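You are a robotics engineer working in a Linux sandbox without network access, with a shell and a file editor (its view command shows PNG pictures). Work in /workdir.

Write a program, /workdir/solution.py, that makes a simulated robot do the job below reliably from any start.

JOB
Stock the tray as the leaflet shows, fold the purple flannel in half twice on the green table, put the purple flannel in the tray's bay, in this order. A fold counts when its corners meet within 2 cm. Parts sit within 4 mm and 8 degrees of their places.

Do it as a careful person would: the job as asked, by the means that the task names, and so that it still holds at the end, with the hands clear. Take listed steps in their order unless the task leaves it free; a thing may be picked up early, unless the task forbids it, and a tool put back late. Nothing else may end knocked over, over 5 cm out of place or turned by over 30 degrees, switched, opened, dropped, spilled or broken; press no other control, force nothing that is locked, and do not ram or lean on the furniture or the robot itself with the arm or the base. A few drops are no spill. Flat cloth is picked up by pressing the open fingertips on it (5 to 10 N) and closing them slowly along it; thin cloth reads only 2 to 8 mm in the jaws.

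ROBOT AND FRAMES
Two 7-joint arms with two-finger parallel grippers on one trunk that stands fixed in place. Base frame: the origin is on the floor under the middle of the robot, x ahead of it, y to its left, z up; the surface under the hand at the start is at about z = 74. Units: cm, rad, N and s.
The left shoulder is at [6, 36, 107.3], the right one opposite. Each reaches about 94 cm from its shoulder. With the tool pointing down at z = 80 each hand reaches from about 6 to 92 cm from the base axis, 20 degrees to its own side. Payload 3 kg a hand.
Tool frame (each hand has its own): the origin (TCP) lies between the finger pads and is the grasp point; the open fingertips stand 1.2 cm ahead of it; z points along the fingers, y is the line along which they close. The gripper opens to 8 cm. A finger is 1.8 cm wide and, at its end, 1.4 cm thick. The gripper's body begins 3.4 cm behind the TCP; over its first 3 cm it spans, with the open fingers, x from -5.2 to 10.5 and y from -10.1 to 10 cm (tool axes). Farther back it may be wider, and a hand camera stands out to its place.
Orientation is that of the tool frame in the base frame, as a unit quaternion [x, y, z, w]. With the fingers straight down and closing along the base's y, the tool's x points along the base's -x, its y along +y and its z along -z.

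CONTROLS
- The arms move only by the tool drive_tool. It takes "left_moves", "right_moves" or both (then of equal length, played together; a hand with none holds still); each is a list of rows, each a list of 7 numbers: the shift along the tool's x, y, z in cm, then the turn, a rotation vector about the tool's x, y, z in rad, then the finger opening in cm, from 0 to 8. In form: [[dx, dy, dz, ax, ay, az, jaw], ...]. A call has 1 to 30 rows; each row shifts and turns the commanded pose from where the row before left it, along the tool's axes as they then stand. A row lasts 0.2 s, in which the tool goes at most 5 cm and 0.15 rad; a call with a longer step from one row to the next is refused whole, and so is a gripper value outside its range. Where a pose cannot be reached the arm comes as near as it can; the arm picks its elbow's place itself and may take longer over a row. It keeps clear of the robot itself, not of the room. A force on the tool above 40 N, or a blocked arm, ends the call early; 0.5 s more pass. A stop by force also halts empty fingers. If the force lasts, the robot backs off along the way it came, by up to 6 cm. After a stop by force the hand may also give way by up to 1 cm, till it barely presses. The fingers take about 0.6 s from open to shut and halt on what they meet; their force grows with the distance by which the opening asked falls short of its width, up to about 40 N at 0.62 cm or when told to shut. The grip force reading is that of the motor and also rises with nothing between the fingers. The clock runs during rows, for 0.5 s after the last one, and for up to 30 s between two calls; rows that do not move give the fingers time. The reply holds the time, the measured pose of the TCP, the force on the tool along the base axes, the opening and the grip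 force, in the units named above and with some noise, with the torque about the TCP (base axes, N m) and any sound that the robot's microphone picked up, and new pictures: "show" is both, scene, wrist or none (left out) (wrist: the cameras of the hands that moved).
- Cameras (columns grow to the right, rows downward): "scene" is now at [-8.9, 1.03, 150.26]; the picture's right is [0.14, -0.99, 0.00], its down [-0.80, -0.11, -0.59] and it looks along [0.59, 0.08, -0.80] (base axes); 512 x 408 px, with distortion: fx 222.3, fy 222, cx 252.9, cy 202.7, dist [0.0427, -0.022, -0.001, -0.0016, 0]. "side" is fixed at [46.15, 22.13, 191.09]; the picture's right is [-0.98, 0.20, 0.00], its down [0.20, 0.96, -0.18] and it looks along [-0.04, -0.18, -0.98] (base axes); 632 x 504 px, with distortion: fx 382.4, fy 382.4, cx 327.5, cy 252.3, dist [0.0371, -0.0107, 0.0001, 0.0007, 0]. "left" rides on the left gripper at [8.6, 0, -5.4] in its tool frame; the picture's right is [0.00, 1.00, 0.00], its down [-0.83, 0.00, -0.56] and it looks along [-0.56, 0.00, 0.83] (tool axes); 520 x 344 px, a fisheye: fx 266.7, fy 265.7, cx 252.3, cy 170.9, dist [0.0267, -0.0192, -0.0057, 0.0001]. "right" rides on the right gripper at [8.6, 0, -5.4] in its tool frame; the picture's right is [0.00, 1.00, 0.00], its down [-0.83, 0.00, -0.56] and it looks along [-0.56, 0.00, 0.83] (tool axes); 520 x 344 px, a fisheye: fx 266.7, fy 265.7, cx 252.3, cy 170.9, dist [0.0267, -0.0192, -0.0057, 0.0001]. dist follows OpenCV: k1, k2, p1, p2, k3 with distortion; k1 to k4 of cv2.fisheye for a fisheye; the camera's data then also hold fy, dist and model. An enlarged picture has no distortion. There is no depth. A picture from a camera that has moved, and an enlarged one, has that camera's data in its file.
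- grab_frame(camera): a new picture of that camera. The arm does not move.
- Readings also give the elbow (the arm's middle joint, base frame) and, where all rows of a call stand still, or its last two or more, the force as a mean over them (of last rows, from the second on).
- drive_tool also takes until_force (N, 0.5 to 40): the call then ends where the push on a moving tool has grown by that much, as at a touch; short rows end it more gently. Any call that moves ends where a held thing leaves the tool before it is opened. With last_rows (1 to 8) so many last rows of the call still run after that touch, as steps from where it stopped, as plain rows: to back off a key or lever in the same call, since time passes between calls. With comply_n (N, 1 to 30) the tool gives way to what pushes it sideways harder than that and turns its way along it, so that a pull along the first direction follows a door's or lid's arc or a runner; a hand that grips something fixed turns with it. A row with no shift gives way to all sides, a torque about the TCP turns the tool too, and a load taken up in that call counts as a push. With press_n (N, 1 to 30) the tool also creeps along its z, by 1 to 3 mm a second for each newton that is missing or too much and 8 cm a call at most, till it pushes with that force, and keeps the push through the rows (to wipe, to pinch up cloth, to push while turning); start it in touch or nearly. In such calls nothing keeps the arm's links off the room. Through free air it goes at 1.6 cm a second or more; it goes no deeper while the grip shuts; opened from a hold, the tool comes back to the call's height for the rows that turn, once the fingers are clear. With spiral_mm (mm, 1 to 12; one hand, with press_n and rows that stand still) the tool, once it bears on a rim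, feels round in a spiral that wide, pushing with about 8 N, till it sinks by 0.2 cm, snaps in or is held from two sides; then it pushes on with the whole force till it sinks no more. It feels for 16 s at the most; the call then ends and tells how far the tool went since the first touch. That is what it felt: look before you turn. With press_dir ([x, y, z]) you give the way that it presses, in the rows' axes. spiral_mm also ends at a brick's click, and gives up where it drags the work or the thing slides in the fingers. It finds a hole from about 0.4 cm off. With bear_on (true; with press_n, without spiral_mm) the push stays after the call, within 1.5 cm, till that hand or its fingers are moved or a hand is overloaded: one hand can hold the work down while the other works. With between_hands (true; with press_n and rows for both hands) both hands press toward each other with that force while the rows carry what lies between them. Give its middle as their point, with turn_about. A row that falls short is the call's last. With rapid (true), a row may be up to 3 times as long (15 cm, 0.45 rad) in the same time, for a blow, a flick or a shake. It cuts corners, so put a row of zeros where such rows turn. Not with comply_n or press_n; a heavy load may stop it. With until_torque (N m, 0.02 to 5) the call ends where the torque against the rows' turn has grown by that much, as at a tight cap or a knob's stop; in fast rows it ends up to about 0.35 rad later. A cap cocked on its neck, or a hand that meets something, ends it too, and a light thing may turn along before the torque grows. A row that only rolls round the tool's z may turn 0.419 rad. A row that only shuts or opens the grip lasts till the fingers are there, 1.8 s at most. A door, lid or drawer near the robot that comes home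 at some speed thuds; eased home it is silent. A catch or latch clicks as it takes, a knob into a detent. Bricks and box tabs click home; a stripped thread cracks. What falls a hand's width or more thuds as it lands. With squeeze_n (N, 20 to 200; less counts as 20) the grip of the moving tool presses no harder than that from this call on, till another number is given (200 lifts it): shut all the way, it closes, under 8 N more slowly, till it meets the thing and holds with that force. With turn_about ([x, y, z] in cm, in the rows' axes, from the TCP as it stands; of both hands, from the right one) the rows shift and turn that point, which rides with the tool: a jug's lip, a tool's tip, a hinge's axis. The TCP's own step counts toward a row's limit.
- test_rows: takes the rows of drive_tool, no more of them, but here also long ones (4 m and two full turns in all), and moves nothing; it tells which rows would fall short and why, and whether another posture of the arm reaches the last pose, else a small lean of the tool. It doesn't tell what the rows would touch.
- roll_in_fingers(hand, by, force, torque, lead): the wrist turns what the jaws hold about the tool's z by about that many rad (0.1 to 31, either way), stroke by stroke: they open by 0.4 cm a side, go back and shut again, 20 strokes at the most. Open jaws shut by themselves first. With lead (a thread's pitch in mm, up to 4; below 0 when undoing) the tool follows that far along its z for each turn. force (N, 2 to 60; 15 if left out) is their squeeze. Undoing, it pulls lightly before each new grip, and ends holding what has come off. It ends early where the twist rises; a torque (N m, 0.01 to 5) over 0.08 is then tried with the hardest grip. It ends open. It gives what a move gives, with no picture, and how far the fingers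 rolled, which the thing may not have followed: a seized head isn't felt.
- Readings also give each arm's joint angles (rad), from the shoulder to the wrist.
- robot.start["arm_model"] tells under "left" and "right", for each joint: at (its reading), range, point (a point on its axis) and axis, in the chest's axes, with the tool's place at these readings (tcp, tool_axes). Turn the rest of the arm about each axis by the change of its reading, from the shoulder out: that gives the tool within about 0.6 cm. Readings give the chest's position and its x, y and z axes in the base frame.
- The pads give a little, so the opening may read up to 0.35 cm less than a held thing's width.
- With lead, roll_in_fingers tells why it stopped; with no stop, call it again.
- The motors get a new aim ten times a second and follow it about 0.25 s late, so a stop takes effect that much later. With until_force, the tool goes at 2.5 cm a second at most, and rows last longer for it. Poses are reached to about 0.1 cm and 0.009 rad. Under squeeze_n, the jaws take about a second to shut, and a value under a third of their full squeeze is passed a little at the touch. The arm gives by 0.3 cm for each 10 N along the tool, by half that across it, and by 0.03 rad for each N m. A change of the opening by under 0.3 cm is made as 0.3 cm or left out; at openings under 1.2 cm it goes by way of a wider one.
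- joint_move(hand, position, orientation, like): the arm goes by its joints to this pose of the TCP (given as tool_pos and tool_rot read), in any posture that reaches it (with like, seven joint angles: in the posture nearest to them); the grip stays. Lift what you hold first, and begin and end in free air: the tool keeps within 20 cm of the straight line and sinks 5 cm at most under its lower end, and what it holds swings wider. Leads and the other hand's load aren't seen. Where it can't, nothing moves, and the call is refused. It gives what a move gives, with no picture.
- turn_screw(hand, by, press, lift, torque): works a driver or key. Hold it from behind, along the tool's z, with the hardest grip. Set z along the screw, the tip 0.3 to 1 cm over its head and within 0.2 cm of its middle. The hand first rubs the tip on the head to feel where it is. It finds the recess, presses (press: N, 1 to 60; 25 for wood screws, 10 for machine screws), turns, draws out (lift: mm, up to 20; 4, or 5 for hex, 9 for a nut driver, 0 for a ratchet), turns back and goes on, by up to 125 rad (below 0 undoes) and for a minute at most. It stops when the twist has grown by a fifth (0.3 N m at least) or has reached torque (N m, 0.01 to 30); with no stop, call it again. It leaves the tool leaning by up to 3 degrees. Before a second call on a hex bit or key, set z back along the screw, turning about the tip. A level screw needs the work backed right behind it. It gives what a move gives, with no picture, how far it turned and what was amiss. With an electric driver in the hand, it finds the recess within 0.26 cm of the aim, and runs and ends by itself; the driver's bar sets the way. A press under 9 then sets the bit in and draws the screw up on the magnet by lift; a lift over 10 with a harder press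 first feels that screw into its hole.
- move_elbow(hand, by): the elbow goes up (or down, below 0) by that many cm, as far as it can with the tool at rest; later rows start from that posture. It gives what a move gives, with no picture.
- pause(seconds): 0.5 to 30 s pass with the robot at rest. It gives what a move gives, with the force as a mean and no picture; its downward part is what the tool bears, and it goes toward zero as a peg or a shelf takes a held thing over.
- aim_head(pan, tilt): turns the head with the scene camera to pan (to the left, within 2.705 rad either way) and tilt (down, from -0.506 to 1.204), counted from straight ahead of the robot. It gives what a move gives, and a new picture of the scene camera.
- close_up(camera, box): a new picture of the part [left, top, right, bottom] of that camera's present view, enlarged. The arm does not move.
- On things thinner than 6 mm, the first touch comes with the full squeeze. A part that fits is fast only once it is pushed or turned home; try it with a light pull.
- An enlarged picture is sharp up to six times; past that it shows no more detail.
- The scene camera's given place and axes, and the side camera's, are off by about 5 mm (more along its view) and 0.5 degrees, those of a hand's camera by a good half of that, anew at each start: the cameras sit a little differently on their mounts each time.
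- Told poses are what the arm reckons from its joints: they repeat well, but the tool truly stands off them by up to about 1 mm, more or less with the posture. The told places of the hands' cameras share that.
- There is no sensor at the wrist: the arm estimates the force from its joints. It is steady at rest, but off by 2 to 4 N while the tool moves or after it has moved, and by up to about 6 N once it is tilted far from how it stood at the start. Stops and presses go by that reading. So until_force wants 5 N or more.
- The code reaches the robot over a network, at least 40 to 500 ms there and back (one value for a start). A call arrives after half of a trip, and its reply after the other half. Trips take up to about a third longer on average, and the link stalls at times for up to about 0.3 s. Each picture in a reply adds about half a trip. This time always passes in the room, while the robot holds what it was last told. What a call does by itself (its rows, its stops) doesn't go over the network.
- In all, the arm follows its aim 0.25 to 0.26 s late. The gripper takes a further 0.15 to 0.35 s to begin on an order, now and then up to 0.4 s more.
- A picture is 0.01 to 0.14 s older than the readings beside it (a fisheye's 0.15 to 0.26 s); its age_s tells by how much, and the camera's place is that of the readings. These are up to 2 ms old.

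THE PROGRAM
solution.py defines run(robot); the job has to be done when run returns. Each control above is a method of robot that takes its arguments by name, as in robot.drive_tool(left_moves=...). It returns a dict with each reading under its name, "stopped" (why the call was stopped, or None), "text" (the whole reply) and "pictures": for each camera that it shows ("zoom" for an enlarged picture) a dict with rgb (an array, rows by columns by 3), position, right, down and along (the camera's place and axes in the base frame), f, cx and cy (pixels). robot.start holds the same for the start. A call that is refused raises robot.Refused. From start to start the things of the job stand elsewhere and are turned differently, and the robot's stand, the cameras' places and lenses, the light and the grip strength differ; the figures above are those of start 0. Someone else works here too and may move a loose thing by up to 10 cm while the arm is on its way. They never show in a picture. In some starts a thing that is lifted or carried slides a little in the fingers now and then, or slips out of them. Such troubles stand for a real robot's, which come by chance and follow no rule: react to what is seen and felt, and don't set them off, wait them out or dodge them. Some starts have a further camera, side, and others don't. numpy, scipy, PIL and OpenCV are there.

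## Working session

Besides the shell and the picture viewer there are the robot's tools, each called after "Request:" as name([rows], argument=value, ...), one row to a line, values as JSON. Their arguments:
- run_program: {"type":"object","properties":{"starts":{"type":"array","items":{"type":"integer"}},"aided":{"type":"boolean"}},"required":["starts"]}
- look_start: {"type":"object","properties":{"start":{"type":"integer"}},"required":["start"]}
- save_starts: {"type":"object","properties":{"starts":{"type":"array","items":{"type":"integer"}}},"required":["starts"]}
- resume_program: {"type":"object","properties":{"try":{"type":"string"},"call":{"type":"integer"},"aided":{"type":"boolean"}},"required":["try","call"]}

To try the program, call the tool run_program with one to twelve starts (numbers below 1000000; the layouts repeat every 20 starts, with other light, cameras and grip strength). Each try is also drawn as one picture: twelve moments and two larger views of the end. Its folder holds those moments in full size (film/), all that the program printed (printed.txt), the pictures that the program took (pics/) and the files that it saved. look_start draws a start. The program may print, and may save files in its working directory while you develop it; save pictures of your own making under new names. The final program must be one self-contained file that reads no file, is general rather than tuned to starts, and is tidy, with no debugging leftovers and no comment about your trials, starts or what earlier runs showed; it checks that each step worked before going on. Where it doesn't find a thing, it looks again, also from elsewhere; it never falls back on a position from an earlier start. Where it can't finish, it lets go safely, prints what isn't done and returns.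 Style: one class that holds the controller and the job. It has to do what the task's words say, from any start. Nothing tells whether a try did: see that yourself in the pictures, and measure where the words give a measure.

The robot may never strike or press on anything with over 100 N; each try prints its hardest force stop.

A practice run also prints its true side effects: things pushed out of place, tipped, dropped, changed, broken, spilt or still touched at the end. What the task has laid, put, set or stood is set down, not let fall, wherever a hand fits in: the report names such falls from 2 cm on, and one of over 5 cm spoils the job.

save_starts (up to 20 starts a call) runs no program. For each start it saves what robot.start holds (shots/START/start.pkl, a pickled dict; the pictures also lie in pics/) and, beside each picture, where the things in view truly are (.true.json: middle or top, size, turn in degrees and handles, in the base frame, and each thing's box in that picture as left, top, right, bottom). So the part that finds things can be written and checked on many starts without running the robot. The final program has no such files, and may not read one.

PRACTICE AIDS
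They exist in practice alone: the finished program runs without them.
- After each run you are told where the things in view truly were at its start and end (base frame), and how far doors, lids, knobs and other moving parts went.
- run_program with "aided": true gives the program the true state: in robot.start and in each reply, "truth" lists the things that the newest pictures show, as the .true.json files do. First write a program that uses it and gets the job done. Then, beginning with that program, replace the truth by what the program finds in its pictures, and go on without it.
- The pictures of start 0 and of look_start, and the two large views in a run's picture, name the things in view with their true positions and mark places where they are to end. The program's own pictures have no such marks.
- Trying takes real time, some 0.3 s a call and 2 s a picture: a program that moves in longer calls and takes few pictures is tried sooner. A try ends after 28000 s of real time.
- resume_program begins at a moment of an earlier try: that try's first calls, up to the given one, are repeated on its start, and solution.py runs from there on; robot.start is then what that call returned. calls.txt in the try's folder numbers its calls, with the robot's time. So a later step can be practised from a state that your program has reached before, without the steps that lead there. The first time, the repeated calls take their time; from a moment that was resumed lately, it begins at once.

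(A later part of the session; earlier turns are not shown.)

```bash
cd /workdir; sed -n 1,330p src/a_vision.py
```

```text
"""Stocks the welcome tray as the leaflet shows, folds the flannel twice and lays it in the tray's bay.

Lengths are in cm and angles in degrees; a pose is a 4x4 matrix, in the base frame unless said otherwise.
"""
import itertools
from types import SimpleNamespace

import cv2
import numpy as np
from numpy.linalg import inv, norm
from scipy.ndimage import gaussian_filter1d, maximum_filter1d
from scipy.optimize import linear_sum_assignment
from scipy.spatial.transform import Rotation

TABLE = 74.0
UP = np.array([0.0, 0.0, 1.0])


# ---------------------------------------------------------------- geometry

def unit(v):
    v = np.asarray(v, float)
    return v / (norm(v, axis=-1, keepdims=True) + 1e-12)


def heading(v):
    return np.degrees(np.arctan2(v[1], v[0]))


def bearing(angle):
    return np.array([np.cos(np.radians(angle)), np.sin(np.radians(angle))])


def wrap(angle, about=0.0, period=360.0):
    return (angle - about + period / 2) % period - period / 2 + about


def at(xy, z):
    """The point or points xy at the height z."""
    xy = np.asarray(xy, float)[..., :2]
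    return np.concatenate([xy, np.full(xy.shape[:-1] + (1,), z)], -1)


def grid(*axes):
    return np.stack(np.meshgrid(*axes, indexing='ij'), -1).astype(float)


def span(half, step):
    return np.arange(-round(half / step), round(half / step) + 1) * step


def pose(place=(0, 0, 0), turn=(0, 0, 0)):
    X = np.eye(4)
    X[:3, :3] = Rotation.from_rotvec(np.radians(turn)).as_matrix()
    X[:3, 3] = place
    return X


def standing(xy, yaw, z=TABLE):
    return pose(at(xy, z), (0, 0, yaw))


def apply(X, points):
    return np.asarray(points, float) @ X[:3, :3].T + X[:3, 3]


def raised(X, by):
    return pose((0, 0, by)) @ X


def tilt_of(X):
    return np.degrees(np.arccos(np.clip(X[2, 2], -1, 1)))


def apart(A, B):
    """The distance and the angle between two poses."""
    return norm(A[:3, 3] - B[:3, 3]), np.degrees(Rotation.from_matrix(A[:3, :3].T @ B[:3, :3]).magnitude())


def hand_pose(place, yaw, lean=(0, 0)):
    """Fingers down, the hand camera looking toward yaw, then the fingertips swung by the level vector lean."""
    return pose(place, (lean[1], -lean[0], 0)) @ pose(turn=(0, 0, yaw)) @ pose(turn=(0, 180, 0))


def yaw_and_lean(X):
    lean = unit(X[:2, 2]) * (180 - tilt_of(X))
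    return heading(-(pose(turn=(-lean[1], lean[0], 0)) @ X)[:3, 0]), lean


def ring(a, b, corner, z, count=32):
    """A level rectangle of half sides a and b with rounded corners; a circle when all three are equal."""
    u = bearing((np.arange(count) + 0.5) * 360 / count).T
    return at(np.sign(u) * (np.array([a, b]) - corner) + corner * u, z)


def disc(radius, z):
    return ring(radius, radius, radius, z)


def trace(corners, count, closed=True):
    """Evenly spaced points along a polygon, with their tangents."""
    corners = np.asarray(corners, float)
    if closed:
        corners = np.vstack([corners, corners[:1]])
    steps = np.diff(corners, axis=0)
    ends = np.cumsum(norm(steps, axis=1))
    way = (np.arange(count) + 0.5) / count * ends[-1]
    side = np.searchsorted(ends, way)
    tangents = unit(steps)[side]
    return corners[side + 1] - (ends[side] - way)[:, None] * tangents, tangents


def joined(lines):
    return np.vstack([line[0] for line in lines]), np.vstack([line[1] for line in lines])


def box_distance(box, points):
    X, low, high = box
    local = apply(inv(X), points)
    return norm(np.maximum(np.maximum(low - local, local - high), 0), axis=-1)


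def hidden(eye, points, boxes, margin=0.15):
    """Which points lie in or behind one of the boxes (pose, low corner, high corner), seen from eye."""
    covered = np.zeros(points.shape[:-1], bool)
    for X, low, high in boxes:
        start = apply(inv(X), eye)
        ray = apply(inv(X), points) - start + 1e-9
        a, b = (np.array(low) - margin - start) / ray, (np.array(high) + margin - start) / ray
        enter, leave = np.minimum(a, b).max(-1), np.maximum(a, b).min(-1)
        covered |= (enter < leave) & (enter < 1) & (leave > 0)
    return covered


# ---------------------------------------------------------------- the things of the job

def make_shape(pieces, rims, half, height):
    """A part: convex pieces and top rims about the middle of its foot; its long side or label points along x."""
    pieces = [np.vstack(rings) for rings in pieces]
    wall = [ring(half[0], half[1], min(half[1], 0.8 if half[0] > half[1] else 9), z, 16)
            for z in np.linspace(0, height, int(height) + 2)]
    return SimpleNamespace(pieces=pieces, rims=rims, half=half, height=height, round=half[0] == half[1],
                           low=np.array([-half[0], -half[1], 0]), high=np.array([*half, height]),
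                           middle=np.array([0, 0, height / 2]), skin=np.vstack(wall))


BOTTLE = make_shape([[disc(1.25, 0), disc(1.32, 0.1), disc(1.32, 6), disc(1, 6.7)], [disc(1, 6.7), disc(1, 8)]],
                    [disc(1, 8)], (1.33, 1.33), 8)
TUMBLER = make_shape([[disc(2.45, 0), disc(2.7, 8)]], [disc(2.7, 8), disc(2.44, 8)], (2.7, 2.7), 8)
DISH = make_shape([[ring(3.5, 2.3, 0.8, 0), ring(3.65, 2.45, 0.9, 0.25), ring(3.7, 2.5, 0.9, 2)]],
                  [ring(3.7, 2.5, 0.9, 2), ring(3.44, 2.24, 0.65, 2)], (3.7, 2.5), 2)
SOAP = make_shape([[ring(2.8 - inset, 1.8 - inset, 0.6 - inset, z) for inset, z in
                    ((0.45, 0), (0.13, 0.13), (0, 0.45), (0, 1.95), (0.13, 2.27), (0.45, 2.4))]], [], (2.8, 1.8), 2.4)
BOTTLES = ('yellow', 'black', 'pink', 'green')
SHAPES = {**dict.fromkeys(BOTTLES, BOTTLE), 'tumbler': TUMBLER, 'dish': DISH, 'soap': SOAP}
LABEL_ARC, LABEL_RADIUS, LABEL_LOW, LABEL_HIGH = 75, 1.35, 2.5, 5.5

# The tray's frame lies under its middle, with x from the front to the back and the bottles' holes toward +y.
FLOOR, DECK, WALL = 0.6, 2.2, 2.8
HOLES = [(x, 15.1) for x in (-8.1, -2.7, 2.7, 8.1)]
TUMBLER_HOLE, RECESS, BAY = (5.2, 8.1), (-5.0, 8.12), (0.0, -7.15)
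TRAY_EDGES = joined(
    [trace(disc(1.43, DECK) + at(hole, 0), 20) for hole in HOLES]
    + [trace(disc(2.6, DECK) + at(TUMBLER_HOLE, 0), 32),
       trace(ring(3.82, 2.64, 0, 1.4, 4) + at(RECESS, 0), 28),
       trace(at([(-10.9, 17.9), (10.9, 17.9), (10.9, 4)], DECK), 28, closed=False),
       trace(at([(-11, 3), (-11, -18), (11, -18), (11, 3)], WALL), 45, closed=False),
       trace(at([(-10.45, -17), (-10.45, 3.05), (10, 3.05)], WALL), 28, closed=False),
       trace(at([(-10.9, 12.4), (0, 12.4), (0, 3.8)], DECK), 28, closed=False)])
TRAY_BLOCKS = (((-11, 12.4, 0), (11, 18, DECK)), ((0, 3, 0), (11, 12.4, DECK)), ((-11, 3, 0), (0, 12.4, 1.4)))
TRAY_SKIN = np.vstack([trace(at([(-11, 3.4), (-11, -18), (11, -18), (11, 3.4)], WALL), 90)[0],
                       at(grid(span(11, 1), np.arange(13, 18.5)), DECK).reshape(-1, 3),
                       at(grid(np.arange(12), np.arange(4, 13)), DECK).reshape(-1, 3),
                       at(grid(np.arange(-11, 0), np.arange(4, 13)), 1.4).reshape(-1, 3)])

# The leaflet's frame lies at the middle of its foot, with x toward its back; FACE turns that frame into its face.
FACE = pose(turn=(0, 28, 0))
FACE_HALF, FACE_HEIGHT = 21.0, 29.8
FACE_CORNERS = apply(FACE, [(0, FACE_HALF, 0), (0, -FACE_HALF, 0), (0, -FACE_HALF, FACE_HEIGHT),
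                            (0, FACE_HALF, FACE_HEIGHT)])
LEAFLET_SKIN = apply(FACE, grid([0], span(FACE_HALF, 1.5), np.linspace(0, FACE_HEIGHT, 21)).reshape(-1, 3))

SIDE = 30.0
OUTLINE_STEP = 0.2

# Mean and spread of log(red / green), log(blue / green) and log(brightness), each taken relative to the table's.
COLOURS = {
    'table': ((0, 0, -0.1), (0.04, 0.05, 0.45)),
    'yellow': ((0.26, -0.9, 0.15), (0.07, 0.25, 0.4)),
    'black': ((0.07, 0.06, -1.25), (0.07, 0.1, 0.4)),
    'pink': ((0.5, 0.18, 0.15), (0.15, 0.08, 0.35)),
    'green': ((-0.45, -0.38, -0.35), (0.17, 0.13, 0.45)),
    'tumbler': ((-0.35, 0.35, -0.6), (0.22, 0.16, 0.8)),
    'dish': ((0.11, 0.08, 0.25), (0.04, 0.05, 0.3)),
    'soap': ((0.19, -0.12, 0.35), (0.04, 0.06, 0.28)),
    'wood': ((0.35, -0.4, -0.1), (0.09, 0.14, 0.55)),
    'flannel': ((0.38, 0.6, -0.5), (0.12, 0.17, 0.7)),
    'floor': ((0.6, -0.08, -0.6), (0.12, 0.1, 0.45)),
}
TABLE_COLOUR = np.array([-0.09, -0.17, 5.05])


def hand_boxes(X, gap):
    """Boxes around the fingers, then the palm, then the rest of a hand at X."""
    boxes = []
    for wide, thick, near, far in ((0.95, 1.5, -0.6, 1.2), (1.05, 2.1, -1.8, -0.6), (1.1, 2.7, -3.4, -1.8)):
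        boxes.append((X, (-wide, gap / 2, near), (wide, gap / 2 + thick, far)))
        boxes.append((X, (-wide, -gap / 2 - thick, near), (wide, -gap / 2, far)))
    return boxes + [(X, (-3.2, -10.2, -12), (3.2, 10.2, -3.4)), (X, (-5.2, -5, -22), (5.2, 5, -3.4)),
                    (X, (0, -5, -12), (10.5, 5, -3.4))]


# ---------------------------------------------------------------- pictures

def log_colour(rgb):
    """log(red / green), log(blue / green) and log(brightness), allowing for how colours pale near full white."""
    red, green, blue = np.moveaxis(np.log(np.asarray(rgb, np.float32) + 6), -1, 0)
    level = np.maximum(np.maximum(red, green), blue)
    paling = np.float32(np.interp(level, (5.35, 5.5, 5.56), (1, 0.78, 0.55)))
    return np.stack([(red - green) / paling, (blue - green) / paling, level], -1)


def relative_colour(view):
    """The picture's colours relative to that of the green table, which takes the camera's cast out."""
    colour = log_colour(cv2.GaussianBlur(view.rgb, (0, 0), 0.6))
    points = at(grid(np.arange(35, 100), np.arange(-70, 60)), TABLE)
    on_table = sample(colour, project(view, points))[in_sight(view, points)]
    casts = grid(span(0.18, 0.02), span(0.2, 0.02), [0]).reshape(-1, 3)
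    counts = (abs(on_table[::3, None] - TABLE_COLOUR - casts) < (0.03, 0.05, 0.9)).all(-1).sum(0) + 1
    table = np.float32(TABLE_COLOUR + casts[(counts * np.exp(-0.5 * (norm(casts, axis=1) / 0.09) ** 2)).argmax()])
    for colours, width in ((on_table, (0.05, 0.08, 0.9)), (on_table, (0.05, 0.08, 0.6)), (colour, (0.04, 0.07, 0.5))):
        green = colours[(abs(colours - table) < width).all(-1)]
        if len(green) > 100:
            table = np.median(green, axis=0)
    return colour - table


def colour_maps(colour):
    """For each colour of the job, how likely each pixel is to show it."""
    odds = {name: np.exp(-0.5 * (((colour - np.float32(mean)) / np.float32(spread)) ** 2).sum(-1))
            for name, (mean, spread) in COLOURS.items()}
    total = sum(odds.values()) + 0.003
    return {name: odd / total for name, odd in odds.items()}


def make_view(picture, mount, boxes=()):
    """mount is the camera's true offset and turn from its told place; boxes are what stands in its way."""
    rgb = np.ascontiguousarray(picture['rgb'], np.uint8)
    view = SimpleNamespace(picture=picture, rgb=rgb, mount=mount, boxes=list(boxes),
                           tone=cv2.GaussianBlur(np.sqrt(rgb.astype(np.float32) / 255 + 0.01), (0, 0), 0.8))
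    view.eye = camera_frame(view)[0]
    view.colour = relative_colour(view)
    view.colours = colour_maps(view.colour)
    return view


def camera_frame(view):
    told = np.array([view.picture[axis] for axis in ('right', 'down', 'along')], float)
    return view.picture['position'] + view.mount[:3] @ told, pose(turn=view.mount[3:])[:3, :3] @ told


def project(view, points):
    eye, axes = camera_frame(view)
    x, y, z = np.moveaxis((np.asarray(points, float) - eye) @ axes.T, -1, 0)
    lens = view.picture
    k = lens.get('dist')
    if lens.get('model') == 'fisheye':
        r = np.hypot(x, y) + 1e-9
        t = np.minimum(np.arctan2(r, z), 1.4)
        scale = t * (1 + t ** 2 * (k[0] + t ** 2 * (k[1] + t ** 2 * (k[2] + t ** 2 * k[3])))) / r
        a, b = x * scale, y * scale
    else:
        a, b = x / np.maximum(z, 0.1), y / np.maximum(z, 0.1)
        if k is not None:
            r2 = np.minimum(a * a + b * b, 3)
            scale = 1 + r2 * (k[0] + r2 * (k[1] + r2 * k[4]))
            a, b = (a * scale + 2 * k[2] * a * b + k[3] * (r2 + 2 * a * a),
                    b * scale + k[2] * (r2 + 2 * b * b) + 2 * k[3] * a * b)
    return np.stack([lens['cx'] + lens['f'] * a, lens['cy'] + lens.get('fy', lens['f']) * b], -1)


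def sample(image, pixels):
    rows = pixels.reshape(-1, pixels.shape[-2], 2).astype(np.float32)
    values = cv2.remap(image, rows, None, cv2.INTER_LINEAR, borderMode=cv2.BORDER_REPLICATE)
    return values.reshape(pixels.shape[:-1] + image.shape[2:])


def in_picture(view, pixels):
    return ((pixels > 4) & (pixels < np.array(view.rgb.shape[1::-1]) - 5)).all(-1)


def in_sight(view, points, boxes=()):
    return in_picture(view, project(view, points)) & ~hidden(view.eye, points, view.boxes + list(boxes))


def share(view, name, points, boxes=()):
    """How likely the view shows that colour at each point; zero where it can't see the point."""
    return sample(view.colours[name], project(view, points)) * in_sight(view, points, boxes)


def pixels_and_normals(view, points, tangents):
    pixels = project(view, points)
    along = unit(project(view, points + 0.05 * tangents) - pixels)
    return pixels, np.stack([-along[:, 1], along[:, 0]], 1)


def nearest_edges(view, points, tangents, reach):
    """For points of a line, the picture's edge within reach pixels across it: places, normals and weights."""
    pixels, normals = pixels_and_normals(view, points, tangents)
    offsets = span(reach + 1, 0.5)
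    across = pixels[:, None] + offsets[None, :, None] * normals[:, None]
    along = normals[:, None, ::-1] * (1, -1)
    profile = sum(sample(view.tone, across + step * along) for step in (-1.5, 0, 1.5)) / 3
    slope = norm(profile[:, 2:] - profile[:, :-2], axis=-1)
    before, here, after, offsets = slope[:, :-2], slope[:, 1:-1], slope[:, 2:], offsets[2:-2]
    merit = here * np.exp(-0.5 * (offsets / reach) ** 2) * (here >= before) * (here >= after)
    best = np.arange(len(points)), merit.argmax(1)
    bend = np.minimum(before[best] - 2 * here[best] + after[best], -1e-6)
    shift = offsets[best[1]] + np.clip(0.25 * (before[best] - after[best]) / bend, -0.5, 0.5)
    return pixels + shift[:, None] * normals, normals, np.minimum(here[best] / 0.03, 1) * (merit[best] > 0)


def fit_edges(views, lines, place, spread, reaches, boxes=()):
    """Robust least squares of a model's lines on the edges in the views.

    place(x) gives the model's pose for the parameters x, which are expected at zero within spread, and
    lines(view, pose) its lines. Returns x and the share of the lines in sight that found their edge.
    """
    spread = np.array(spread, float)
    x, support = np.zeros(len(spread)), 0.0
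```

```bash
cd /workdir; sed -n 331,580p src/a_vision.py; cat src/a2_cloth.py
```

```text
    for reach in reaches:
        X = place(x)
        matches = []
        for view in views:
            points, tangents = lines(view, X)
            seen = in_sight(view, apply(X, points), boxes)
            if seen.sum() > 5:
                points, tangents = points[seen], tangents[seen]
                matches.append((view, points, *nearest_edges(view, apply(X, points), tangents @ X[:3, :3].T, reach)))
        if not matches:
            return x, 0.0

        def misses(trial):
            Y = place(trial)
            return np.concatenate([((project(m[0], apply(Y, m[1])) - m[2]) * m[3]).sum(1) for m in matches])

        strength, miss = np.concatenate([m[4] for m in matches]), misses(x)
        slopes = np.stack([(misses(x + step) - miss) * 100 for step in np.diag(spread) / 100], 1)
        change = np.zeros(len(x))
        for _ in range(6):
            weight = strength / (1 + ((miss + slopes @ change) / (0.3 * reach)) ** 2)
            change = -np.linalg.solve(slopes.T @ (weight[:, None] * slopes) + np.eye(len(x)),
                                      slopes.T @ (weight * miss) + x / spread)
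        x = x + change * spread
        support = (strength * (abs(misses(x)) < 1.2)).sum() / max(len(miss), 30)
    return x, support


def fit_flat(views, lines, X, reaches, spread=(0.5, 0.5, 4), boxes=()):
    """Fits the place and yaw of a thing that rests at about X."""
    def place(x):
        return pose(X[:3, 3] + at(x, 0), (0, 0, x[2])) @ pose(-X[:3, 3]) @ X

    x, support = fit_edges(views, lines, place, spread, reaches, boxes)
    return place(x), support


def search(view, lines, poses, shifts, colour=None, middle=None, boxes=()):
    """Tries each pose with each shift; returns the best by contrast across its lines and colour within them."""
    best = (-1.0, poses[0])
    step = np.sort(norm(shifts - shifts[0], axis=1))[1]
    for X in poses:
        points, tangents = lines(view, X)
        points, tangents = apply(X, points), tangents @ X[:3, :3].T
        seen = ~hidden(view.eye, points, view.boxes + list(boxes))
        if seen.sum() < 10:
            continue
        points, tangents = points[seen], tangents[seen]
        across = pixels_and_normals(view, points, tangents)[1]
        across *= max(1.2, 0.7 * step * view.picture['f'] / norm(points.mean(0) - view.eye))
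        pixels = project(view, points + shifts[:, None])
        merit = np.minimum(norm(sample(view.tone, pixels + across) - sample(view.tone, pixels - across), axis=-1)
                           / 0.15, 1)
        if colour:
            inner = 0.75 * points + 0.25 * apply(X, middle) + shifts[:, None]
            merit = 0.6 * merit + 0.4 * sample(view.colours[colour], project(view, inner))
        inside = in_picture(view, pixels)
        merit = (merit * inside).sum(1) / np.maximum(inside.sum(1), 0.6 * len(seen))
        if merit.max() > best[0]:
            best = (merit.max(), pose(shifts[merit.argmax()]) @ X)
    return best


def level_shifts(half, step):
    return at(grid(span(half, step), span(half, step)).reshape(-1, 2), 0)


def part_lines(shape, label=False):
    """The lines function of a part: its outline, the rims that face the eye and perhaps its label's edges."""
    def lines(view, X):
        eye = apply(inv(X), view.eye)
        look = unit(shape.middle - eye)
        plane = np.linalg.svd(look[None])[2][1:]

        def flat(points):
            return ((points - eye) @ plane.T / ((points - eye) @ look)[:, None] * 1000).astype(np.float32)

        found, nearer = [], []
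        for piece in sorted(shape.pieces, key=lambda piece: norm(piece.mean(0) - eye)):
            hull = piece[cv2.convexHull(flat(piece), returnPoints=False).ravel()]
            points, tangents = trace(hull, int(np.clip(8 * np.ptp(piece, axis=0).max(), 24, 56)))
            free = [all(cv2.pointPolygonTest(other, tuple(map(float, p)), False) < 0 for other in nearer)
                    for p in flat(points)]
            found.append((points[free], tangents[free]))
            nearer.append(flat(hull))
        found += [trace(rim, 28) for rim in shape.rims if eye[2] > rim[0, 2] + 0.5]
        if label:
            arc = LABEL_RADIUS * bearing(np.linspace(-LABEL_ARC, LABEL_ARC, 20)).T
            points, tangents = trace(np.vstack([at(arc, LABEL_LOW), at(arc[::-1], LABEL_HIGH)]), 60)
            facing = (unit(points[:, :2]) * unit(eye[:2] - points[:, :2])).sum(1) > 0.35
            found.append((points[facing], tangents[facing]))
        return joined(found)
    return lines


def tray_lines(view, X):
    return TRAY_EDGES


def label_votes(view, X, boxes=()):
    """For each whole degree, how well the view agrees with the label of the bottle at X facing that way."""
    angles = np.arange(360.0)
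    around = LABEL_RADIUS * bearing(angles).T

    def band(heights):
        points = apply(X, np.stack([at(around, z) for z in heights]))
        return np.median(sample(view.tone, project(view, points)), axis=0), in_sight(view, points, boxes).all(0)

    (paper, paper_seen), (bare, bare_seen) = band(np.linspace(4.4, 5.3, 10)), band(np.linspace(5.68, 5.9, 3))
    rays = apply(inv(X), view.eye) - at(around, 5)
    toward = (unit(around) * rays[:, :2]).sum(1)
    seen = paper_seen & bare_seen & (toward > 0.35 * norm(rays[:, :2], axis=1)) & (toward > 0.2 * norm(rays, axis=1))
    if not seen.any():
        return np.zeros(len(angles))
    contrast = (paper - bare).max(1) + 0.6 * np.ptp(np.log(paper / bare), axis=1)
    vote = np.clip(2 * contrast / max(0.1, 0.5 * np.percentile(contrast[seen], 90)) - 2, -1, 1) * seen
    return np.where(abs(wrap(angles[:, None] - angles)) < LABEL_ARC, 1, -1) @ vote


def label_turn(votes):
    """The turn that the votes ask for, and how far off it may be."""
    likely = np.flatnonzero(votes >= votes.max() - 4)
    turn = heading(bearing(likely).sum(1))
    return turn, abs(wrap(likely - turn)).max()


def resting_poses(shape, xy, z, fallen):
    """The ways in which a part can rest with its middle over xy."""
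    if not fallen:
        return [standing(xy, yaw, z) for yaw in ([0] if shape.round else range(0, 180, 10))]
    if shape.round:
        return [standing(xy, yaw, z + shape.half[1]) @ pose(turn=(0, 90, 0)) @ pose(-shape.middle)
                for yaw in range(0, 360, 12)]
    return [standing(xy, yaw, z + shape.half[1]) @ pose(turn=(90, 0, 0)) @ pose(-shape.middle)
            for yaw in range(0, 180, 10)]


def colour_spots(view, name, centre, half, boxes=()):
    """Places on the table, best first, where the view shows a patch of that part's colour and size."""
    shape, cell = SHAPES[name], 0.4
    points = at(grid(span(half[0], cell), span(half[1], cell)) + centre[:2], TABLE + 0.6 * shape.height)
    pixels, seen = project(view, points), in_sight(view, points, boxes)
    own = sample(view.colours[name], pixels) * seen
    if name in ('soap', 'dish'):
        level = sample(view.colour[..., 2], pixels)
        glare = (level - cv2.GaussianBlur(level, (0, 0), 4 / cell)) / 0.3
        own = np.maximum(own, np.clip(glare, 0, 0.6) * sample(view.colours['table'], pixels) * seen)
    ground = sample(view.colours['table'] + view.colours['wood'] + view.colours['flannel'], pixels)
    size = 0.6 * shape.half[1] / cell
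    merit = ((cv2.GaussianBlur(own, (0, 0), size) - cv2.GaussianBlur(own, (0, 0), 3.5 * size))
             * np.minimum(cv2.GaussianBlur(ground, (0, 0), 3 / cell) / 0.5, 1))
    peaks = np.argwhere((merit == cv2.dilate(merit, np.ones((15, 15), np.uint8))) & (merit > 0.08))
    return [points[tuple(peak)][:2] for peak in sorted(peaks, key=lambda peak: -merit[tuple(peak)])[:3]]


def fit_part(view, name, X, boxes=()):
    """The merit, from 0 to 1, and the fitted pose of a part that rests at about X."""
    shape = SHAPES[name]
    X, support = fit_flat([view], part_lines(shape), X, (5, 4, 3, 2), (0.4, 0.4, 4), boxes)
    merit = search(view, part_lines(shape), [X], level_shifts(0.1, 0.1), name, shape.middle, boxes)[0]
    return (merit + support) / 2, X


def match_part(view, name, xy, z, fallen=False, boxes=()):
    """Like fit_part for a part that rests near xy, turned in any way."""
    shape = SHAPES[name]
    lines = part_lines(shape)
    X = search(view, lines, resting_poses(shape, xy, z, fallen), level_shifts(2.1, 0.3), name, shape.middle, boxes)[1]
    ends = [X]
    if fallen and shape.round:
        ends.append(X @ pose(shape.middle, (180, 0, 0)) @ pose(-shape.middle))
    starts = [search(view, lines, [X], level_shifts(0.6, 0.1), name, shape.middle, boxes)[1] for X in ends]
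    return max((fit_part(view, name, X, boxes) for X in starts), key=lambda match: match[0])


def match_leaning(view, name, resting, z, boxes=()):
    """Like match_part for a part that has one end on the level z and the other propped up."""
    shape = SHAPES[name]
    lines, middle, poses = part_lines(shape), apply(resting, shape.middle), []
    for yaw, way, lean in itertools.product(span(20, 10), range(0, 360, 45), (16, 32)):
        X = pose(middle, at(lean * bearing(way), 0)) @ pose(turn=(0, 0, yaw)) @ pose(-middle) @ resting
        poses.append(raised(X, z - apply(X, np.vstack(shape.pieces))[:, 2].min()))
    start = search(view, lines, poses, level_shifts(2.1, 0.3), name, shape.middle, boxes)[1]
    middle = apply(start, shape.middle)

    def place(x):
        return pose(middle + x[:3], x[3:]) @ pose(-middle) @ start

    X = place(fit_edges([view], lines, place, (0.4, 0.4, 0.2, 6, 6, 6), (6, 5, 4, 3, 2), boxes)[0])
    return fit_part(view, name, X, boxes)


def find_tray(view):
    """Fits the tray's edges to the largest patch of wood, which glare may make as pale as the soap."""
    cell = 0.4
    points = at(grid(np.arange(15, 110, cell), np.arange(-70, 75, cell)), TABLE + DECK)
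    wood = np.uint8(share(view, 'wood', points) + share(view, 'soap', points) > 0.4)
    wood = cv2.morphologyEx(wood, cv2.MORPH_CLOSE, np.ones((3, 3), np.uint8))
    count, labels, stats, _ = cv2.connectedComponentsWithStats(
        cv2.morphologyEx(wood, cv2.MORPH_OPEN, np.ones((13, 13), np.uint8)))
    if count < 2:
        return None
    patch = points[labels == 1 + stats[1:, cv2.CC_STAT_AREA].argmax()][:, :2]
    centre, _, angle = cv2.minAreaRect(np.float32(patch))
    poses = [standing(centre, angle + quarter + turn) for quarter in (0, 90, 180, 270) for turn in span(8, 2)]
    X, support = fit_flat([view], tray_lines, search(view, tray_lines, poses, level_shifts(8, 0.5))[1], (3, 2, 2))
    return X if support > 0.4 else None


def find_leaflet(view):
    """Looks for a sheet of the leaflet's size, paler and less green than what lies around it."""
    paper = np.float32((abs(view.colour - (0.17, 0.04, 0.2)) < (0.11, 0.17, 0.7)).all(-1))
    edge, tangents = trace(FACE_CORNERS, 40)
    outward = np.cross(FACE[:3, 0], tangents)
    outward *= np.sign((edge - edge.mean(0)) @ outward[0])[0]
    best = (0.35, None)
    feet = at(grid(np.arange(45, 110, 1.2), np.arange(-45, 65, 1.2)).reshape(-1, 1, 2), TABLE)
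    for yaw in span(36, 4):
        inner, outer = (sample(paper, project(view, feet + apply(pose(turn=(0, 0, yaw)), edge + way * outward)))
                        for way in (-0.9, 1.5))
        merit = (inner - outer).mean(1)
        if merit.max() > best[0]:
            best = (merit.max(), standing(feet[merit.argmax(), 0], yaw))
    if best[1] is None:
        return None
    return fit_flat([view], lambda view, X: trace(FACE_CORNERS, 80), best[1], (3, 2), (1, 1, 3))[0]


def read_leaflet(view, leaflet):
    """The bottles from the front hole to the back one, by the dots in the leaflet's drawing from above."""
    points = apply(leaflet @ FACE, grid([0], span(FACE_HALF, 0.1), np.arange(0, FACE_HEIGHT, 0.1))[0])
    colour = log_colour(sample(view.rgb, project(view, points)))
    colour -= np.median(colour[colour[..., 2] > np.percentile(colour[..., 2], 60)], axis=0)
    brown = np.uint8((colour[..., 0] > 0.15) & (colour[..., 1] < -0.25))
    brown = cv2.morphologyEx(cv2.morphologyEx(brown, cv2.MORPH_CLOSE, np.ones((5, 5), np.uint8)),
                             cv2.MORPH_OPEN, np.ones((3, 3), np.uint8))
    count, _, stats, _ = cv2.connectedComponentsWithStats(brown)
    if count < 2:
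        return None
    front, right, depth, width, _ = stats[1 + stats[1:, cv2.CC_STAT_AREA].argmax()]
    if abs(width / depth - 36 / 22) > 0.2:
        return None
    dots = []
    for x, y in HOLES:
        row, column = int(right + (y + 18) / 36 * width), int(front + (x + 11) / 22 * depth)
        dots.append(np.median(colour[row - 1:row + 2, column - 1:column + 2].reshape(-1, 3), axis=0))
    inks = np.array([(0.2, -0.75, -0.4), (0, 0, -1.7), (0.5, 0.1, -0.4), (-0.5, -0.4, -1)])
    cost = norm((np.array(dots)[:, None] - inks) * (1, 1, 0.5), axis=-1)
    chosen = linear_sum_assignment(cost)[1]
    return [BOTTLES[i] for i in chosen] if cost[range(4), chosen].max() < 0.6 else None


def find_table(view):
    """The x of the table's front edge and the y of its right edge."""
    points = at(grid(np.arange(10, 90, 0.5), np.arange(-120, 0, 0.5)), TABLE)
    top = np.uint8(share(view, 'table', points) + share(view, 'flannel', points) > 0.08)
    top = cv2.morphologyEx(top, cv2.MORPH_OPEN, np.ones((7, 7), np.uint8))
    front = int(np.percentile(top[:, 140:].argmax(0), 30))
    right = int(np.median(top[front + 8:front + 34].argmax(1)))
    return points[front, right, :2]


def flannel_outline(view, z=TABLE + 0.3):
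    """The flannel's silhouette on the level z, as points OUTLINE_STEP apart and whether each is a true edge."""
    def largest_patch(xs, ys):
        points = at(grid(xs, ys), z)
        pixels = project(view, points)
        purple = np.uint8(sample(view.colours['flannel'], pixels) * in_picture(view, pixels) > 0.5)
        purple = cv2.morphologyEx(purple, cv2.MORPH_CLOSE, np.ones((3, 3), np.uint8))
        contours = cv2.findContours(purple, cv2.RETR_EXTERNAL, cv2.CHAIN_APPROX_NONE)[0]
        contour = max(contours, key=cv2.contourArea, default=np.zeros((0, 1, 2), int))[:, 0]
        return points[contour[:, 1], contour[:, 0], :2]

    rough = largest_patch(np.arange(10, 110, 0.5), np.arange(-110, 70, 0.5))
    if len(rough) < 30:
        return None
    edge = largest_patch(*[np.arange(low - 1.5, high + 1.5, 0.08) for low, high in zip(rough.min(0), rough.max(0))])
    edge = gaussian_filter1d(edge, 2, axis=0, mode='wrap')
    area = cv2.contourArea(np.float32(edge), oriented=True)
    edge = edge[::1 if area > 0 else -1]
    points, tangents = trace(edge, int(cv2.arcLength(np.float32(edge), True) / OUTLINE_STEP))
    beside = at(points + 0.4 * tangents[:, ::-1] * (1, -1), z)
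    return SimpleNamespace(points=points, tangents=tangents, seen=in_sight(view, beside), area=abs(area),
                           middle=(points.min(0) + points.max(0)) / 2)


def line_through(points):
    """A point of the line that fits the points, its direction along them, and their largest distance from it."""
    middle = points.mean(0)
    way, across = np.linalg.svd(points - middle, full_matrices=False)[2]
    return middle, way * np.sign(way @ (points[-1] - points[0])), abs((points - middle) @ across).max()


def outline_corners(outline):
    """The outline's corners in its order. A corner of flat, single cloth has a flaw of about 1 or less."""
    points, count = outline.points, len(outline.points)
    before, after = (unit(np.roll(points, way * round(2 / OUTLINE_STEP), axis=0) - points) for way in (1, -1))
    bend = ((before * after).sum(1) + 1) * (after[:, 0] * before[:, 1] > after[:, 1] * before[:, 0])
    corners = []
    for i in np.flatnonzero((bend > 0.35) & (bend == maximum_filter1d(bend, round(4 / OUTLINE_STEP), mode='wrap'))):
        sides = [(i + way * np.arange(round(0.7 / OUTLINE_STEP), round(5 / OUTLINE_STEP))) % count for way in (-1, 1)]
        sides = [side[np.logical_and.accumulate(outline.seen[side])] for side in sides]
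        if min(map(len, sides)) * OUTLINE_STEP < 1.2:
            continue
        (a, u, wave_a), (b, v, wave_b) = (line_through(points[side]) for side in sides)
        angle = np.degrees(np.arccos(np.clip(u @ v, -1, 1)))
        if 35 < angle < 140:
            tip = a + u * np.linalg.solve(np.stack([u, -v], 1), b - a)[0]
            blunt = norm(points - tip, axis=1).min()
            corners.append(SimpleNamespace(
                index=i, tip=tip if blunt < 0.8 else points[i], inward=unit(u + v),
                flaw=abs(angle - 90) / 15 + blunt / 0.5 + (wave_a + wave_b) / 0.5))
    return corners


def outline_flanks(outline):
    """The rim's farthest points in eight directions, which serve as corners where no real one will do."""
    ways = bearing(np.arange(0, 360, 45)).T
    return [SimpleNamespace(tip=outline.points[i], inward=-way, flaw=4.0)
            for way, i in zip(ways, (outline.points @ ways.T).argmax(0)) if outline.seen[i]]


def flannel_edges(outline, corners):
    """Pairs of corners, best first, that a whole and fairly straight edge of the flannel joins."""
    pairs = []
    for a, b in itertools.permutations(corners, 2):
        length, chord = (b.index - a.index) % len(outline.points) * OUTLINE_STEP, norm(a.tip - b.tip)
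        if abs(length - SIDE) < 2.5 and chord > 0.85 * SIDE and max(a.flaw, b.flaw) < 3.5:
            pairs.append((a.flaw + b.flaw + abs(length - SIDE) + (length - chord) / 2, a, b))
    return [pair[1:] for pair in sorted(pairs, key=lambda pair: pair[0])]


def fit_corner(outline, tip, sides, lengths=(9, 9)):
    """Fits a square corner that is expected at tip, its sides along the given directions; None if they don't show."""
    for reach in (2.2, 0.9):
        shift = np.zeros(2)
        for along, across, length in zip(sides, sides[::-1], lengths):
            far, off = (outline.points - tip) @ along, (outline.points - tip) @ across
            side = outline.seen & (far > 0.6) & (far < length) & (abs(off) < reach)
            side &= (outline.tangents[:, ::-1] * (-1, 1)) @ across > 0.9
            if side.sum() * OUTLINE_STEP < 1.2:
                return None
            shift += np.median(off[side]) * across
        tip = tip + shift
    return tip


def flannel_box(outline, yaw):
    """The rectangle round the outline whose depth runs nearest to yaw, and how well the outline fills it."""
    along = bearing(wrap(cv2.minAreaRect(np.float32(outline.points))[2], yaw, 90))
    axes = np.array([along, along[::-1] * (-1, 1)])
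    low, high = np.percentile(outline.points @ axes.T, (3, 97), axis=0)
    return SimpleNamespace(middle=(low + high) / 2 @ axes, axes=axes, size=high - low,
                           fill=outline.area / np.prod(high - low))


def flannel_moved(before, after, near):
    """Whether two views disagree on where the flannel lies about that place."""
    points = at(grid(span(8, 0.4), span(8, 0.4)) + near, TABLE + 0.4)
    seen = in_sight(before, points) & in_sight(after, points)
    changed = (share(before, 'flannel', points) > 0.5) != (share(after, 'flannel', points) > 0.5)
    log('    changed %.2f' % ((changed & seen).sum() / seen.sum()))  #DBG
    return (changed & seen).sum() > 0.13 * seen.sum()
```

```bash
cd /workdir; cat ga.py; cat m_car.py; ls runs | sed 's/_start.*//' | uniq -c | tr '\n' ' '; python3 ga.py runs/035_* | head -80
```

```text
# per-stage corner offsets: python3 ga.py runs...
import sys,re,numpy as np
np.set_printoptions(precision=1,suppress=True,linewidth=200)
for run in sys.argv[1:]:
    L=open(run+'/log.txt').read().splitlines();idx=None
    print('==',run[-11:])
    for i,l in enumerate(L):
        m=re.match(r'  see open \S+ own (\[\[.*\]\]) GAP (\S+)',l)
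        if not m: continue
        C=np.array(eval(m[1]));st=[x for x in L[i+1:i+4] if x.startswith('state')];st=st[0][6] if st else '?'
        if st=='1':
            o=np.argsort(C[:,1]);R=sorted(o[:2],key=lambda k:C[k,2]);Lf=sorted(o[2:],key=lambda k:C[k,2]);idx=[Lf[0],Lf[1],R[1],R[0]]
            D=C[idx];print(' f1 gap',m[2],'L top-bot',D[1]-D[0],'R top-bot',D[2]-D[3],'z',D[:,2]-74,'len %.1f'%np.linalg.norm(D[0]-D[3]))
        elif idx:
            D=C[idx];print(' f2 gap',m[2],'at',D[0],'rel',*(D[1:]-D[0]))

    def truth(self, tag):
        X = self.tool('left')
        view = self.look_closer('scene', self.look('scene') if self.scene is None else self.scene, at(TRUTH['purple flannel']['centre'], TABLE + 4) + grid((-12, 12), (-12, 12), (-4, 4)).reshape(-1, 3))
        dump(self, view, 'side', None, tag=tag)
        view = self.look('left'); dump(self, view, 'hand', None, tag=tag)
        C = np.array(TRUTH['purple flannel']['own_corners'])
        if self.o is None: self.o = np.argsort(C[:, 2])
        C = C[self.o]
        log('  %-6s G%.2f' % (tag, norm(C[:, None, :2] - C[None, :, :2], axis=-1).max()), C[0] - (0, 0, TABLE), *(C[1:] - C[0]).round(1), 'gap', self.gap('left'), 'z%.2f' % (X[2, 3] - TABLE), self.reading['left_ft_force'][2])


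    def carry_packet(self, mode, bay, bite=5.5, roll=12, lean=8, still=0.7, zend=3.0, rise=1.2):
        outline = self.see_flannel('left'); box = flannel_box(outline, 0); along, across = box.axes
        corner = box.middle - box.size[0] / 2 * along + box.size[1] / 2 * across
        log('CARRY', mode, bay, box.size, 'fill %.2f' % box.fill, bite, roll, lean, still, zend); self.truth('before')
        PINCHES[4] = (bite, bite + 0.8, roll, TABLE + 1.37 + np.sin(np.radians(roll)) * (bite + 0.8) / 2)
        offset, inward, far = {'diag': ((0, 0), (1, -1), (15.5, -15.5)), 'near': ((0, -3.5), (1, 0), (15.5, -13)), 'side': ((3.5, 0), (0, -1), (13, -15.5))}[mode]
        offset, inward = np.array(offset) @ box.axes, unit(inward) @ box.axes
        yaw = wrap(heading(inward) + 90, -50, 180)
        view, outline = self.hover_over('left', corner + offset, inward, yaw, 4)
        corner = fit_corner(outline, corner, (along, -across), (12, 12))
        if not self.pinch({'left': SimpleNamespace(tip=corner + offset, inward=inward, view=view, yaw=yaw)}, 4): return
        self.truth('shut')
        start, packet = self.tool('left'), standing(corner, heading(along))
        goal = self.tray @ standing(np.add(BAY, (-8.2, 8.2)), 0, FLOOR) if bay else standing(self.home, 0)
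        held, yaw = apply(inv(packet), start[:3, 3])[:2], yaw_and_lean(inv(packet) @ start)[0]; way = inv(packet)[:2, :2] @ inward
        def over(frame, part, z, lean):
            return within_reach('left', apply(frame, at(held + part * (far - held), z)), heading(frame[:, 0]) + yaw, -lean * frame[:2, :2] @ way)
        k = 1.08 if mode == 'diag' else 1
        self.move('left', [raised(start, 2), over(packet, 0.35, 7.8, 0), over(packet, 0.8, 19 * k, 0), over(goal, 0.9, 19 * k, 0)], step=2, rest=4); self.truth('hang')
        self.move('left', [over(goal, *stage) for stage in ((0.9, 14.5 * k, 0), (0.6, 10.3 * k, 0), (0.25, 6, lean * 0.7), (0, zend, lean))], step=1.5, rest=2); self.truth('down')
        self.release({'left': goal[:2, :2] @ way}, bite + 1, still=still, rise=rise + 0.6 * bay); self.truth('after')
        self.flannel = apply(goal, (8, -8, 0))[:2]

    def do(self):
        restore(self); self.folds = 2; self.o = None; self.home = np.array([max(self.front + 6, 40), self.tray_side() - 6])
        self.look('right'); self.flannel = np.array(TRUTH['purple flannel']['centre'][:2]); self.park('right')
        if self.run == 77:
            for bay in (False, False, True): self.carry_packet('diag', bay, bite=6.8, zend=3.2)
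        else:
            for bay in (False, False, True): self.carry_packet('side', bay, zend=3.2)
        self.see_flannel('left')


def run(robot):
    WelcomeTrayJob(robot).do()
      3 002       2 003       1 004       1 005       1 006       1 007       1 008       1 009       1 010       1 011       1 012       1 013       1 014       1 015       3 016       6 017       1 018       2 019       2 020       8 021       4 023      12 024      12 025      12 026       1 027       1 028       1 029      12 030       1 031       1 032       1 033       1 034      12 035 == 35_start120
 f1 gap 0.42 L top-bot [ 0.3 -0.1  0.5] R top-bot [-0.3  0.3  0.5] z [0.6 1.1 0.8 0.3] len 29.4
 f2 gap 1.52 at [38.  -7.1 74.3] rel [0.2 0.  0.5] [-0.1  0.6  2.1] [ 0.5 -0.8  3. ]
 f2 gap 1.22 at [37.9 -8.7 74.6] rel [-0.2 -0.5  0.4] [-0.8  0.2  1.1] [-0.1 -0.8  2.5]
 f2 gap 2.02 at [48.9 17.5 74.9] rel [-0.9  0.2  0.4] [-1.7  0.2  1. ] [-1.1 -1.7  2.7]
== 035_start86
 f1 gap 1.04 L top-bot [ 0.7 -0.4  1.9] R top-bot [ 1.  -0.3  1. ] z [0.3 2.2 1.3 0.3] len 29.1
 f2 gap 1.92 at [39.8  5.7 74.3] rel [ 0.4 -0.3  0.9] [0.6 0.8 1.5] [ 0.3 -1.1  2.8]
 f2 gap 1.43 at [52.3 29.9 74.9] rel [0.2 0.2 0.6] [0.4 1.3 0.4] [-0.2  0.   3. ]
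== 035_start87
 f1 gap 0.91 L top-bot [ 0.6 -0.1  0.6] R top-bot [-0.1  0.9  1.9] z [0.3 0.9 2.2 0.3] len 29.7
 f2 gap 0.92 at [39.4  4.7 74.3] rel [0.2 0.  0.5] [0.  0.8 0.9] [ 0.2 -0.1  2. ]
 f2 gap 2.06 at [53.  25.  75.1] rel [-0.2  1.7  0.5] [-0.8  1.9  0.9] [-1.   0.7  2.4]
== 035_start88
 f1 gap 1.04 L top-bot [ 0.7 -0.2  0.6] R top-bot [0.3 1.  1.7] z [0.3 0.9 2.2 0.5] len 29.8
 f2 gap 0.57 at [38.3 -4.6 74.3] rel [ 0.4 -0.1  0.5] [ 0.1 -0.1  1.1] [ 0.  -0.5  2. ]
 f2 gap 1.00 at [53.4 15.7 74.9] rel [0.  0.9 0.5] [-0.4  0.5  1. ] [-0.8  0.3  1.5]
== 035_start89
 f1 gap 0.85 L top-bot [ 0.5 -0.3  0.5] R top-bot [0.3 0.8 2.1] z [0.5 1.  2.4 0.3] len 29.7
 f2 gap 1.33 at [44.5 -1.9 74.3] rel [ 0.2 -0.2  0.5] [0.4 0.5 1. ] [ 0.1 -0.8  2.7]
 f2 gap 1.71 at [45.  -2.7 74.4] rel [-0.1 -0.7  0.5] [-0.2 -0.6  1.1] [-0.6 -1.6  3. ]
 f2 gap 2.55 at [58.2 22.8 74.9] rel [0.  0.  0.5] [-0.4 -0.2  1.1] [-1.1 -2.3  2.8]
== 035_start90
 f1 gap 0.85 L top-bot [-0.3  0.3  1.4] R top-bot [0.3 0.8 0.5] z [0.3 1.7 0.8 0.3] len 29.5
 f2 gap 1.30 at [38.7  3.  74.3] rel [-0.4  0.3  0.6] [-0.1  0.1  2.4] [-0.4 -1.   2.4]
 f2 gap 2.02 at [52.7 26.  74.9] rel [-0.5  0.9  0.2] [-1.   1.   1.3] [-1.2 -1.   1.9]
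== 035_start91
 f1 gap 0.86 L top-bot [ 0.7 -0.5  1.6] R top-bot [0.6 0.4 0.5] z [0.3 1.9 0.8 0.3] len 29.7
 f2 gap 1.53 at [45.7 -6.6 74.3] rel [ 0.5 -0.3  0.6] [0.6 1.1 2.2] [-0.2 -0.2  2.2]
 f2 gap 2.69 at [57.7 17.  74.9] rel [ 0.  -0.5  0.6] [-0.5  0.6  1.1] [-1.2 -2.   2.1]
== 035_start92
 f1 gap 0.76 L top-bot [ 0.4 -0.2  0.6] R top-bot [0.3 0.7 1.8] z [0.3 0.9 2.3 0.5] len 29.5
 f2 gap 1.22 at [39.9 -5.6 74.3] rel [0.3 0.  0.5] [0.2 0.4 1.1] [ 0.  -0.8  2.3]
 f2 gap 19.10 at [53.9 -1.  77.2] rel [ 0.  19.1 -2.3] [-1.1 18.7 -1.8] [-1.7 16.9 -0.3]
 f1 gap 1.22 L top-bot [0.9 0.6 0. ] R top-bot [-0.7  1.   0.2] z [0.3 0.3 1.3 1.1] len 29.4
 f2 gap 0.92 at [39.3 -5.1 74.3] rel [0.6 0.7 0. ] [0.  0.1 1.3] [0.4 0.1 1.8]
 f2 gap 10.97 at [55.   4.7 74.9] rel [-1.2 10.9  0.1] [-1.9  9.6  0.6] [-1.7  8.9  1.7]
 f1 gap 0.86 L top-bot [-0.5 -0.7  0.1] R top-bot [0.1 0.1 0.6] z [1.4 1.5 0.9 0.3] len 29.6
 f2 gap 2.02 at [ 39.6 -11.7  74.8] rel [-0.6 -0.9  0.1] [0.  0.6 1.8] [ 0.3 -1.4  1.8]
 f2 gap 3.01 at [54.  12.6 74.9] rel [-1.1 -0.7  0.3] [-1.   1.7  0.5] [-0.7 -1.3  2.2]
 f2 gap 3.00 at [53.9 12.6 74.9] rel [-1.1 -0.6  0.2] [-1.   1.7  0.6] [-1.1 -1.3  2. ]
== 035_start93
 f1 gap 0.64 L top-bot [-0.2  0.1  0.5] R top-bot [0.4 0.5 1.6] z [0.3 0.8 1.9 0.3] len 29.3
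 f2 gap 1.53 at [37.7 -1.2 74.3] rel [-0.4  0.2  0.5] [-0.3  1.   0.9] [-0.6 -0.5  2.6]
 f2 gap 2.34 at [43.3 21.6 74.9] rel [-0.6  0.6  0.4] [-0.5  1.1  0.7] [-1.3 -1.1  2.6]
== 035_start94
== 035_start95
 f1 gap 0.63 L top-bot [0.5 0.  0.6] R top-bot [-0.2  0.6  0.6] z [0.3 0.9 0.9 0.3] len 29.4
 f2 gap 1.12 at [ 36.8 -13.   74.3] rel [0.3 0.  0.5] [0.3 0.4 2.3] [ 0.1 -0.7  2.4]
 f2 gap 2.47 at [48.1 12.3 74.9] rel [-0.3  0.   0.5] [-0.5  0.5  1.4] [-1.1 -1.9  2.7]
== 035_start96
 f1 gap 1.08 L top-bot [ 0.6 -0.1  0.8] R top-bot [0.4 1.  1.8] z [0.5 1.3 2.5 0.7] len 29.5
 f2 gap 1.30 at [37.1  2.2 74.3] rel [0.4 0.  0.5] [0.4 0.9 1.2] [-0.1 -0.3  1.8]
 f2 gap 1.66 at [43.1 26.2 75.1] rel [0.1 0.1 0.6] [0.2 0.5 1.1] [-0.7 -0.9  2.1]
 f1 gap 0.90 L top-bot [0.5 0.2 0.5] R top-bot [0.  0.9 1.8] z [0.3 0.8 2.1 0.3] len 29.5
 f2 gap 1.14 at [37.3  3.4 74.3] rel [0.4 0.4 0.4] [0.3 1.1 0.8] [0.6 0.  2.9]
 f2 gap 1.70 at [43.8 25.7 74.9] rel [-1.4  0.7  1. ] [-1.3  1.   1.8] [-1.4 -0.7  3.7]
```

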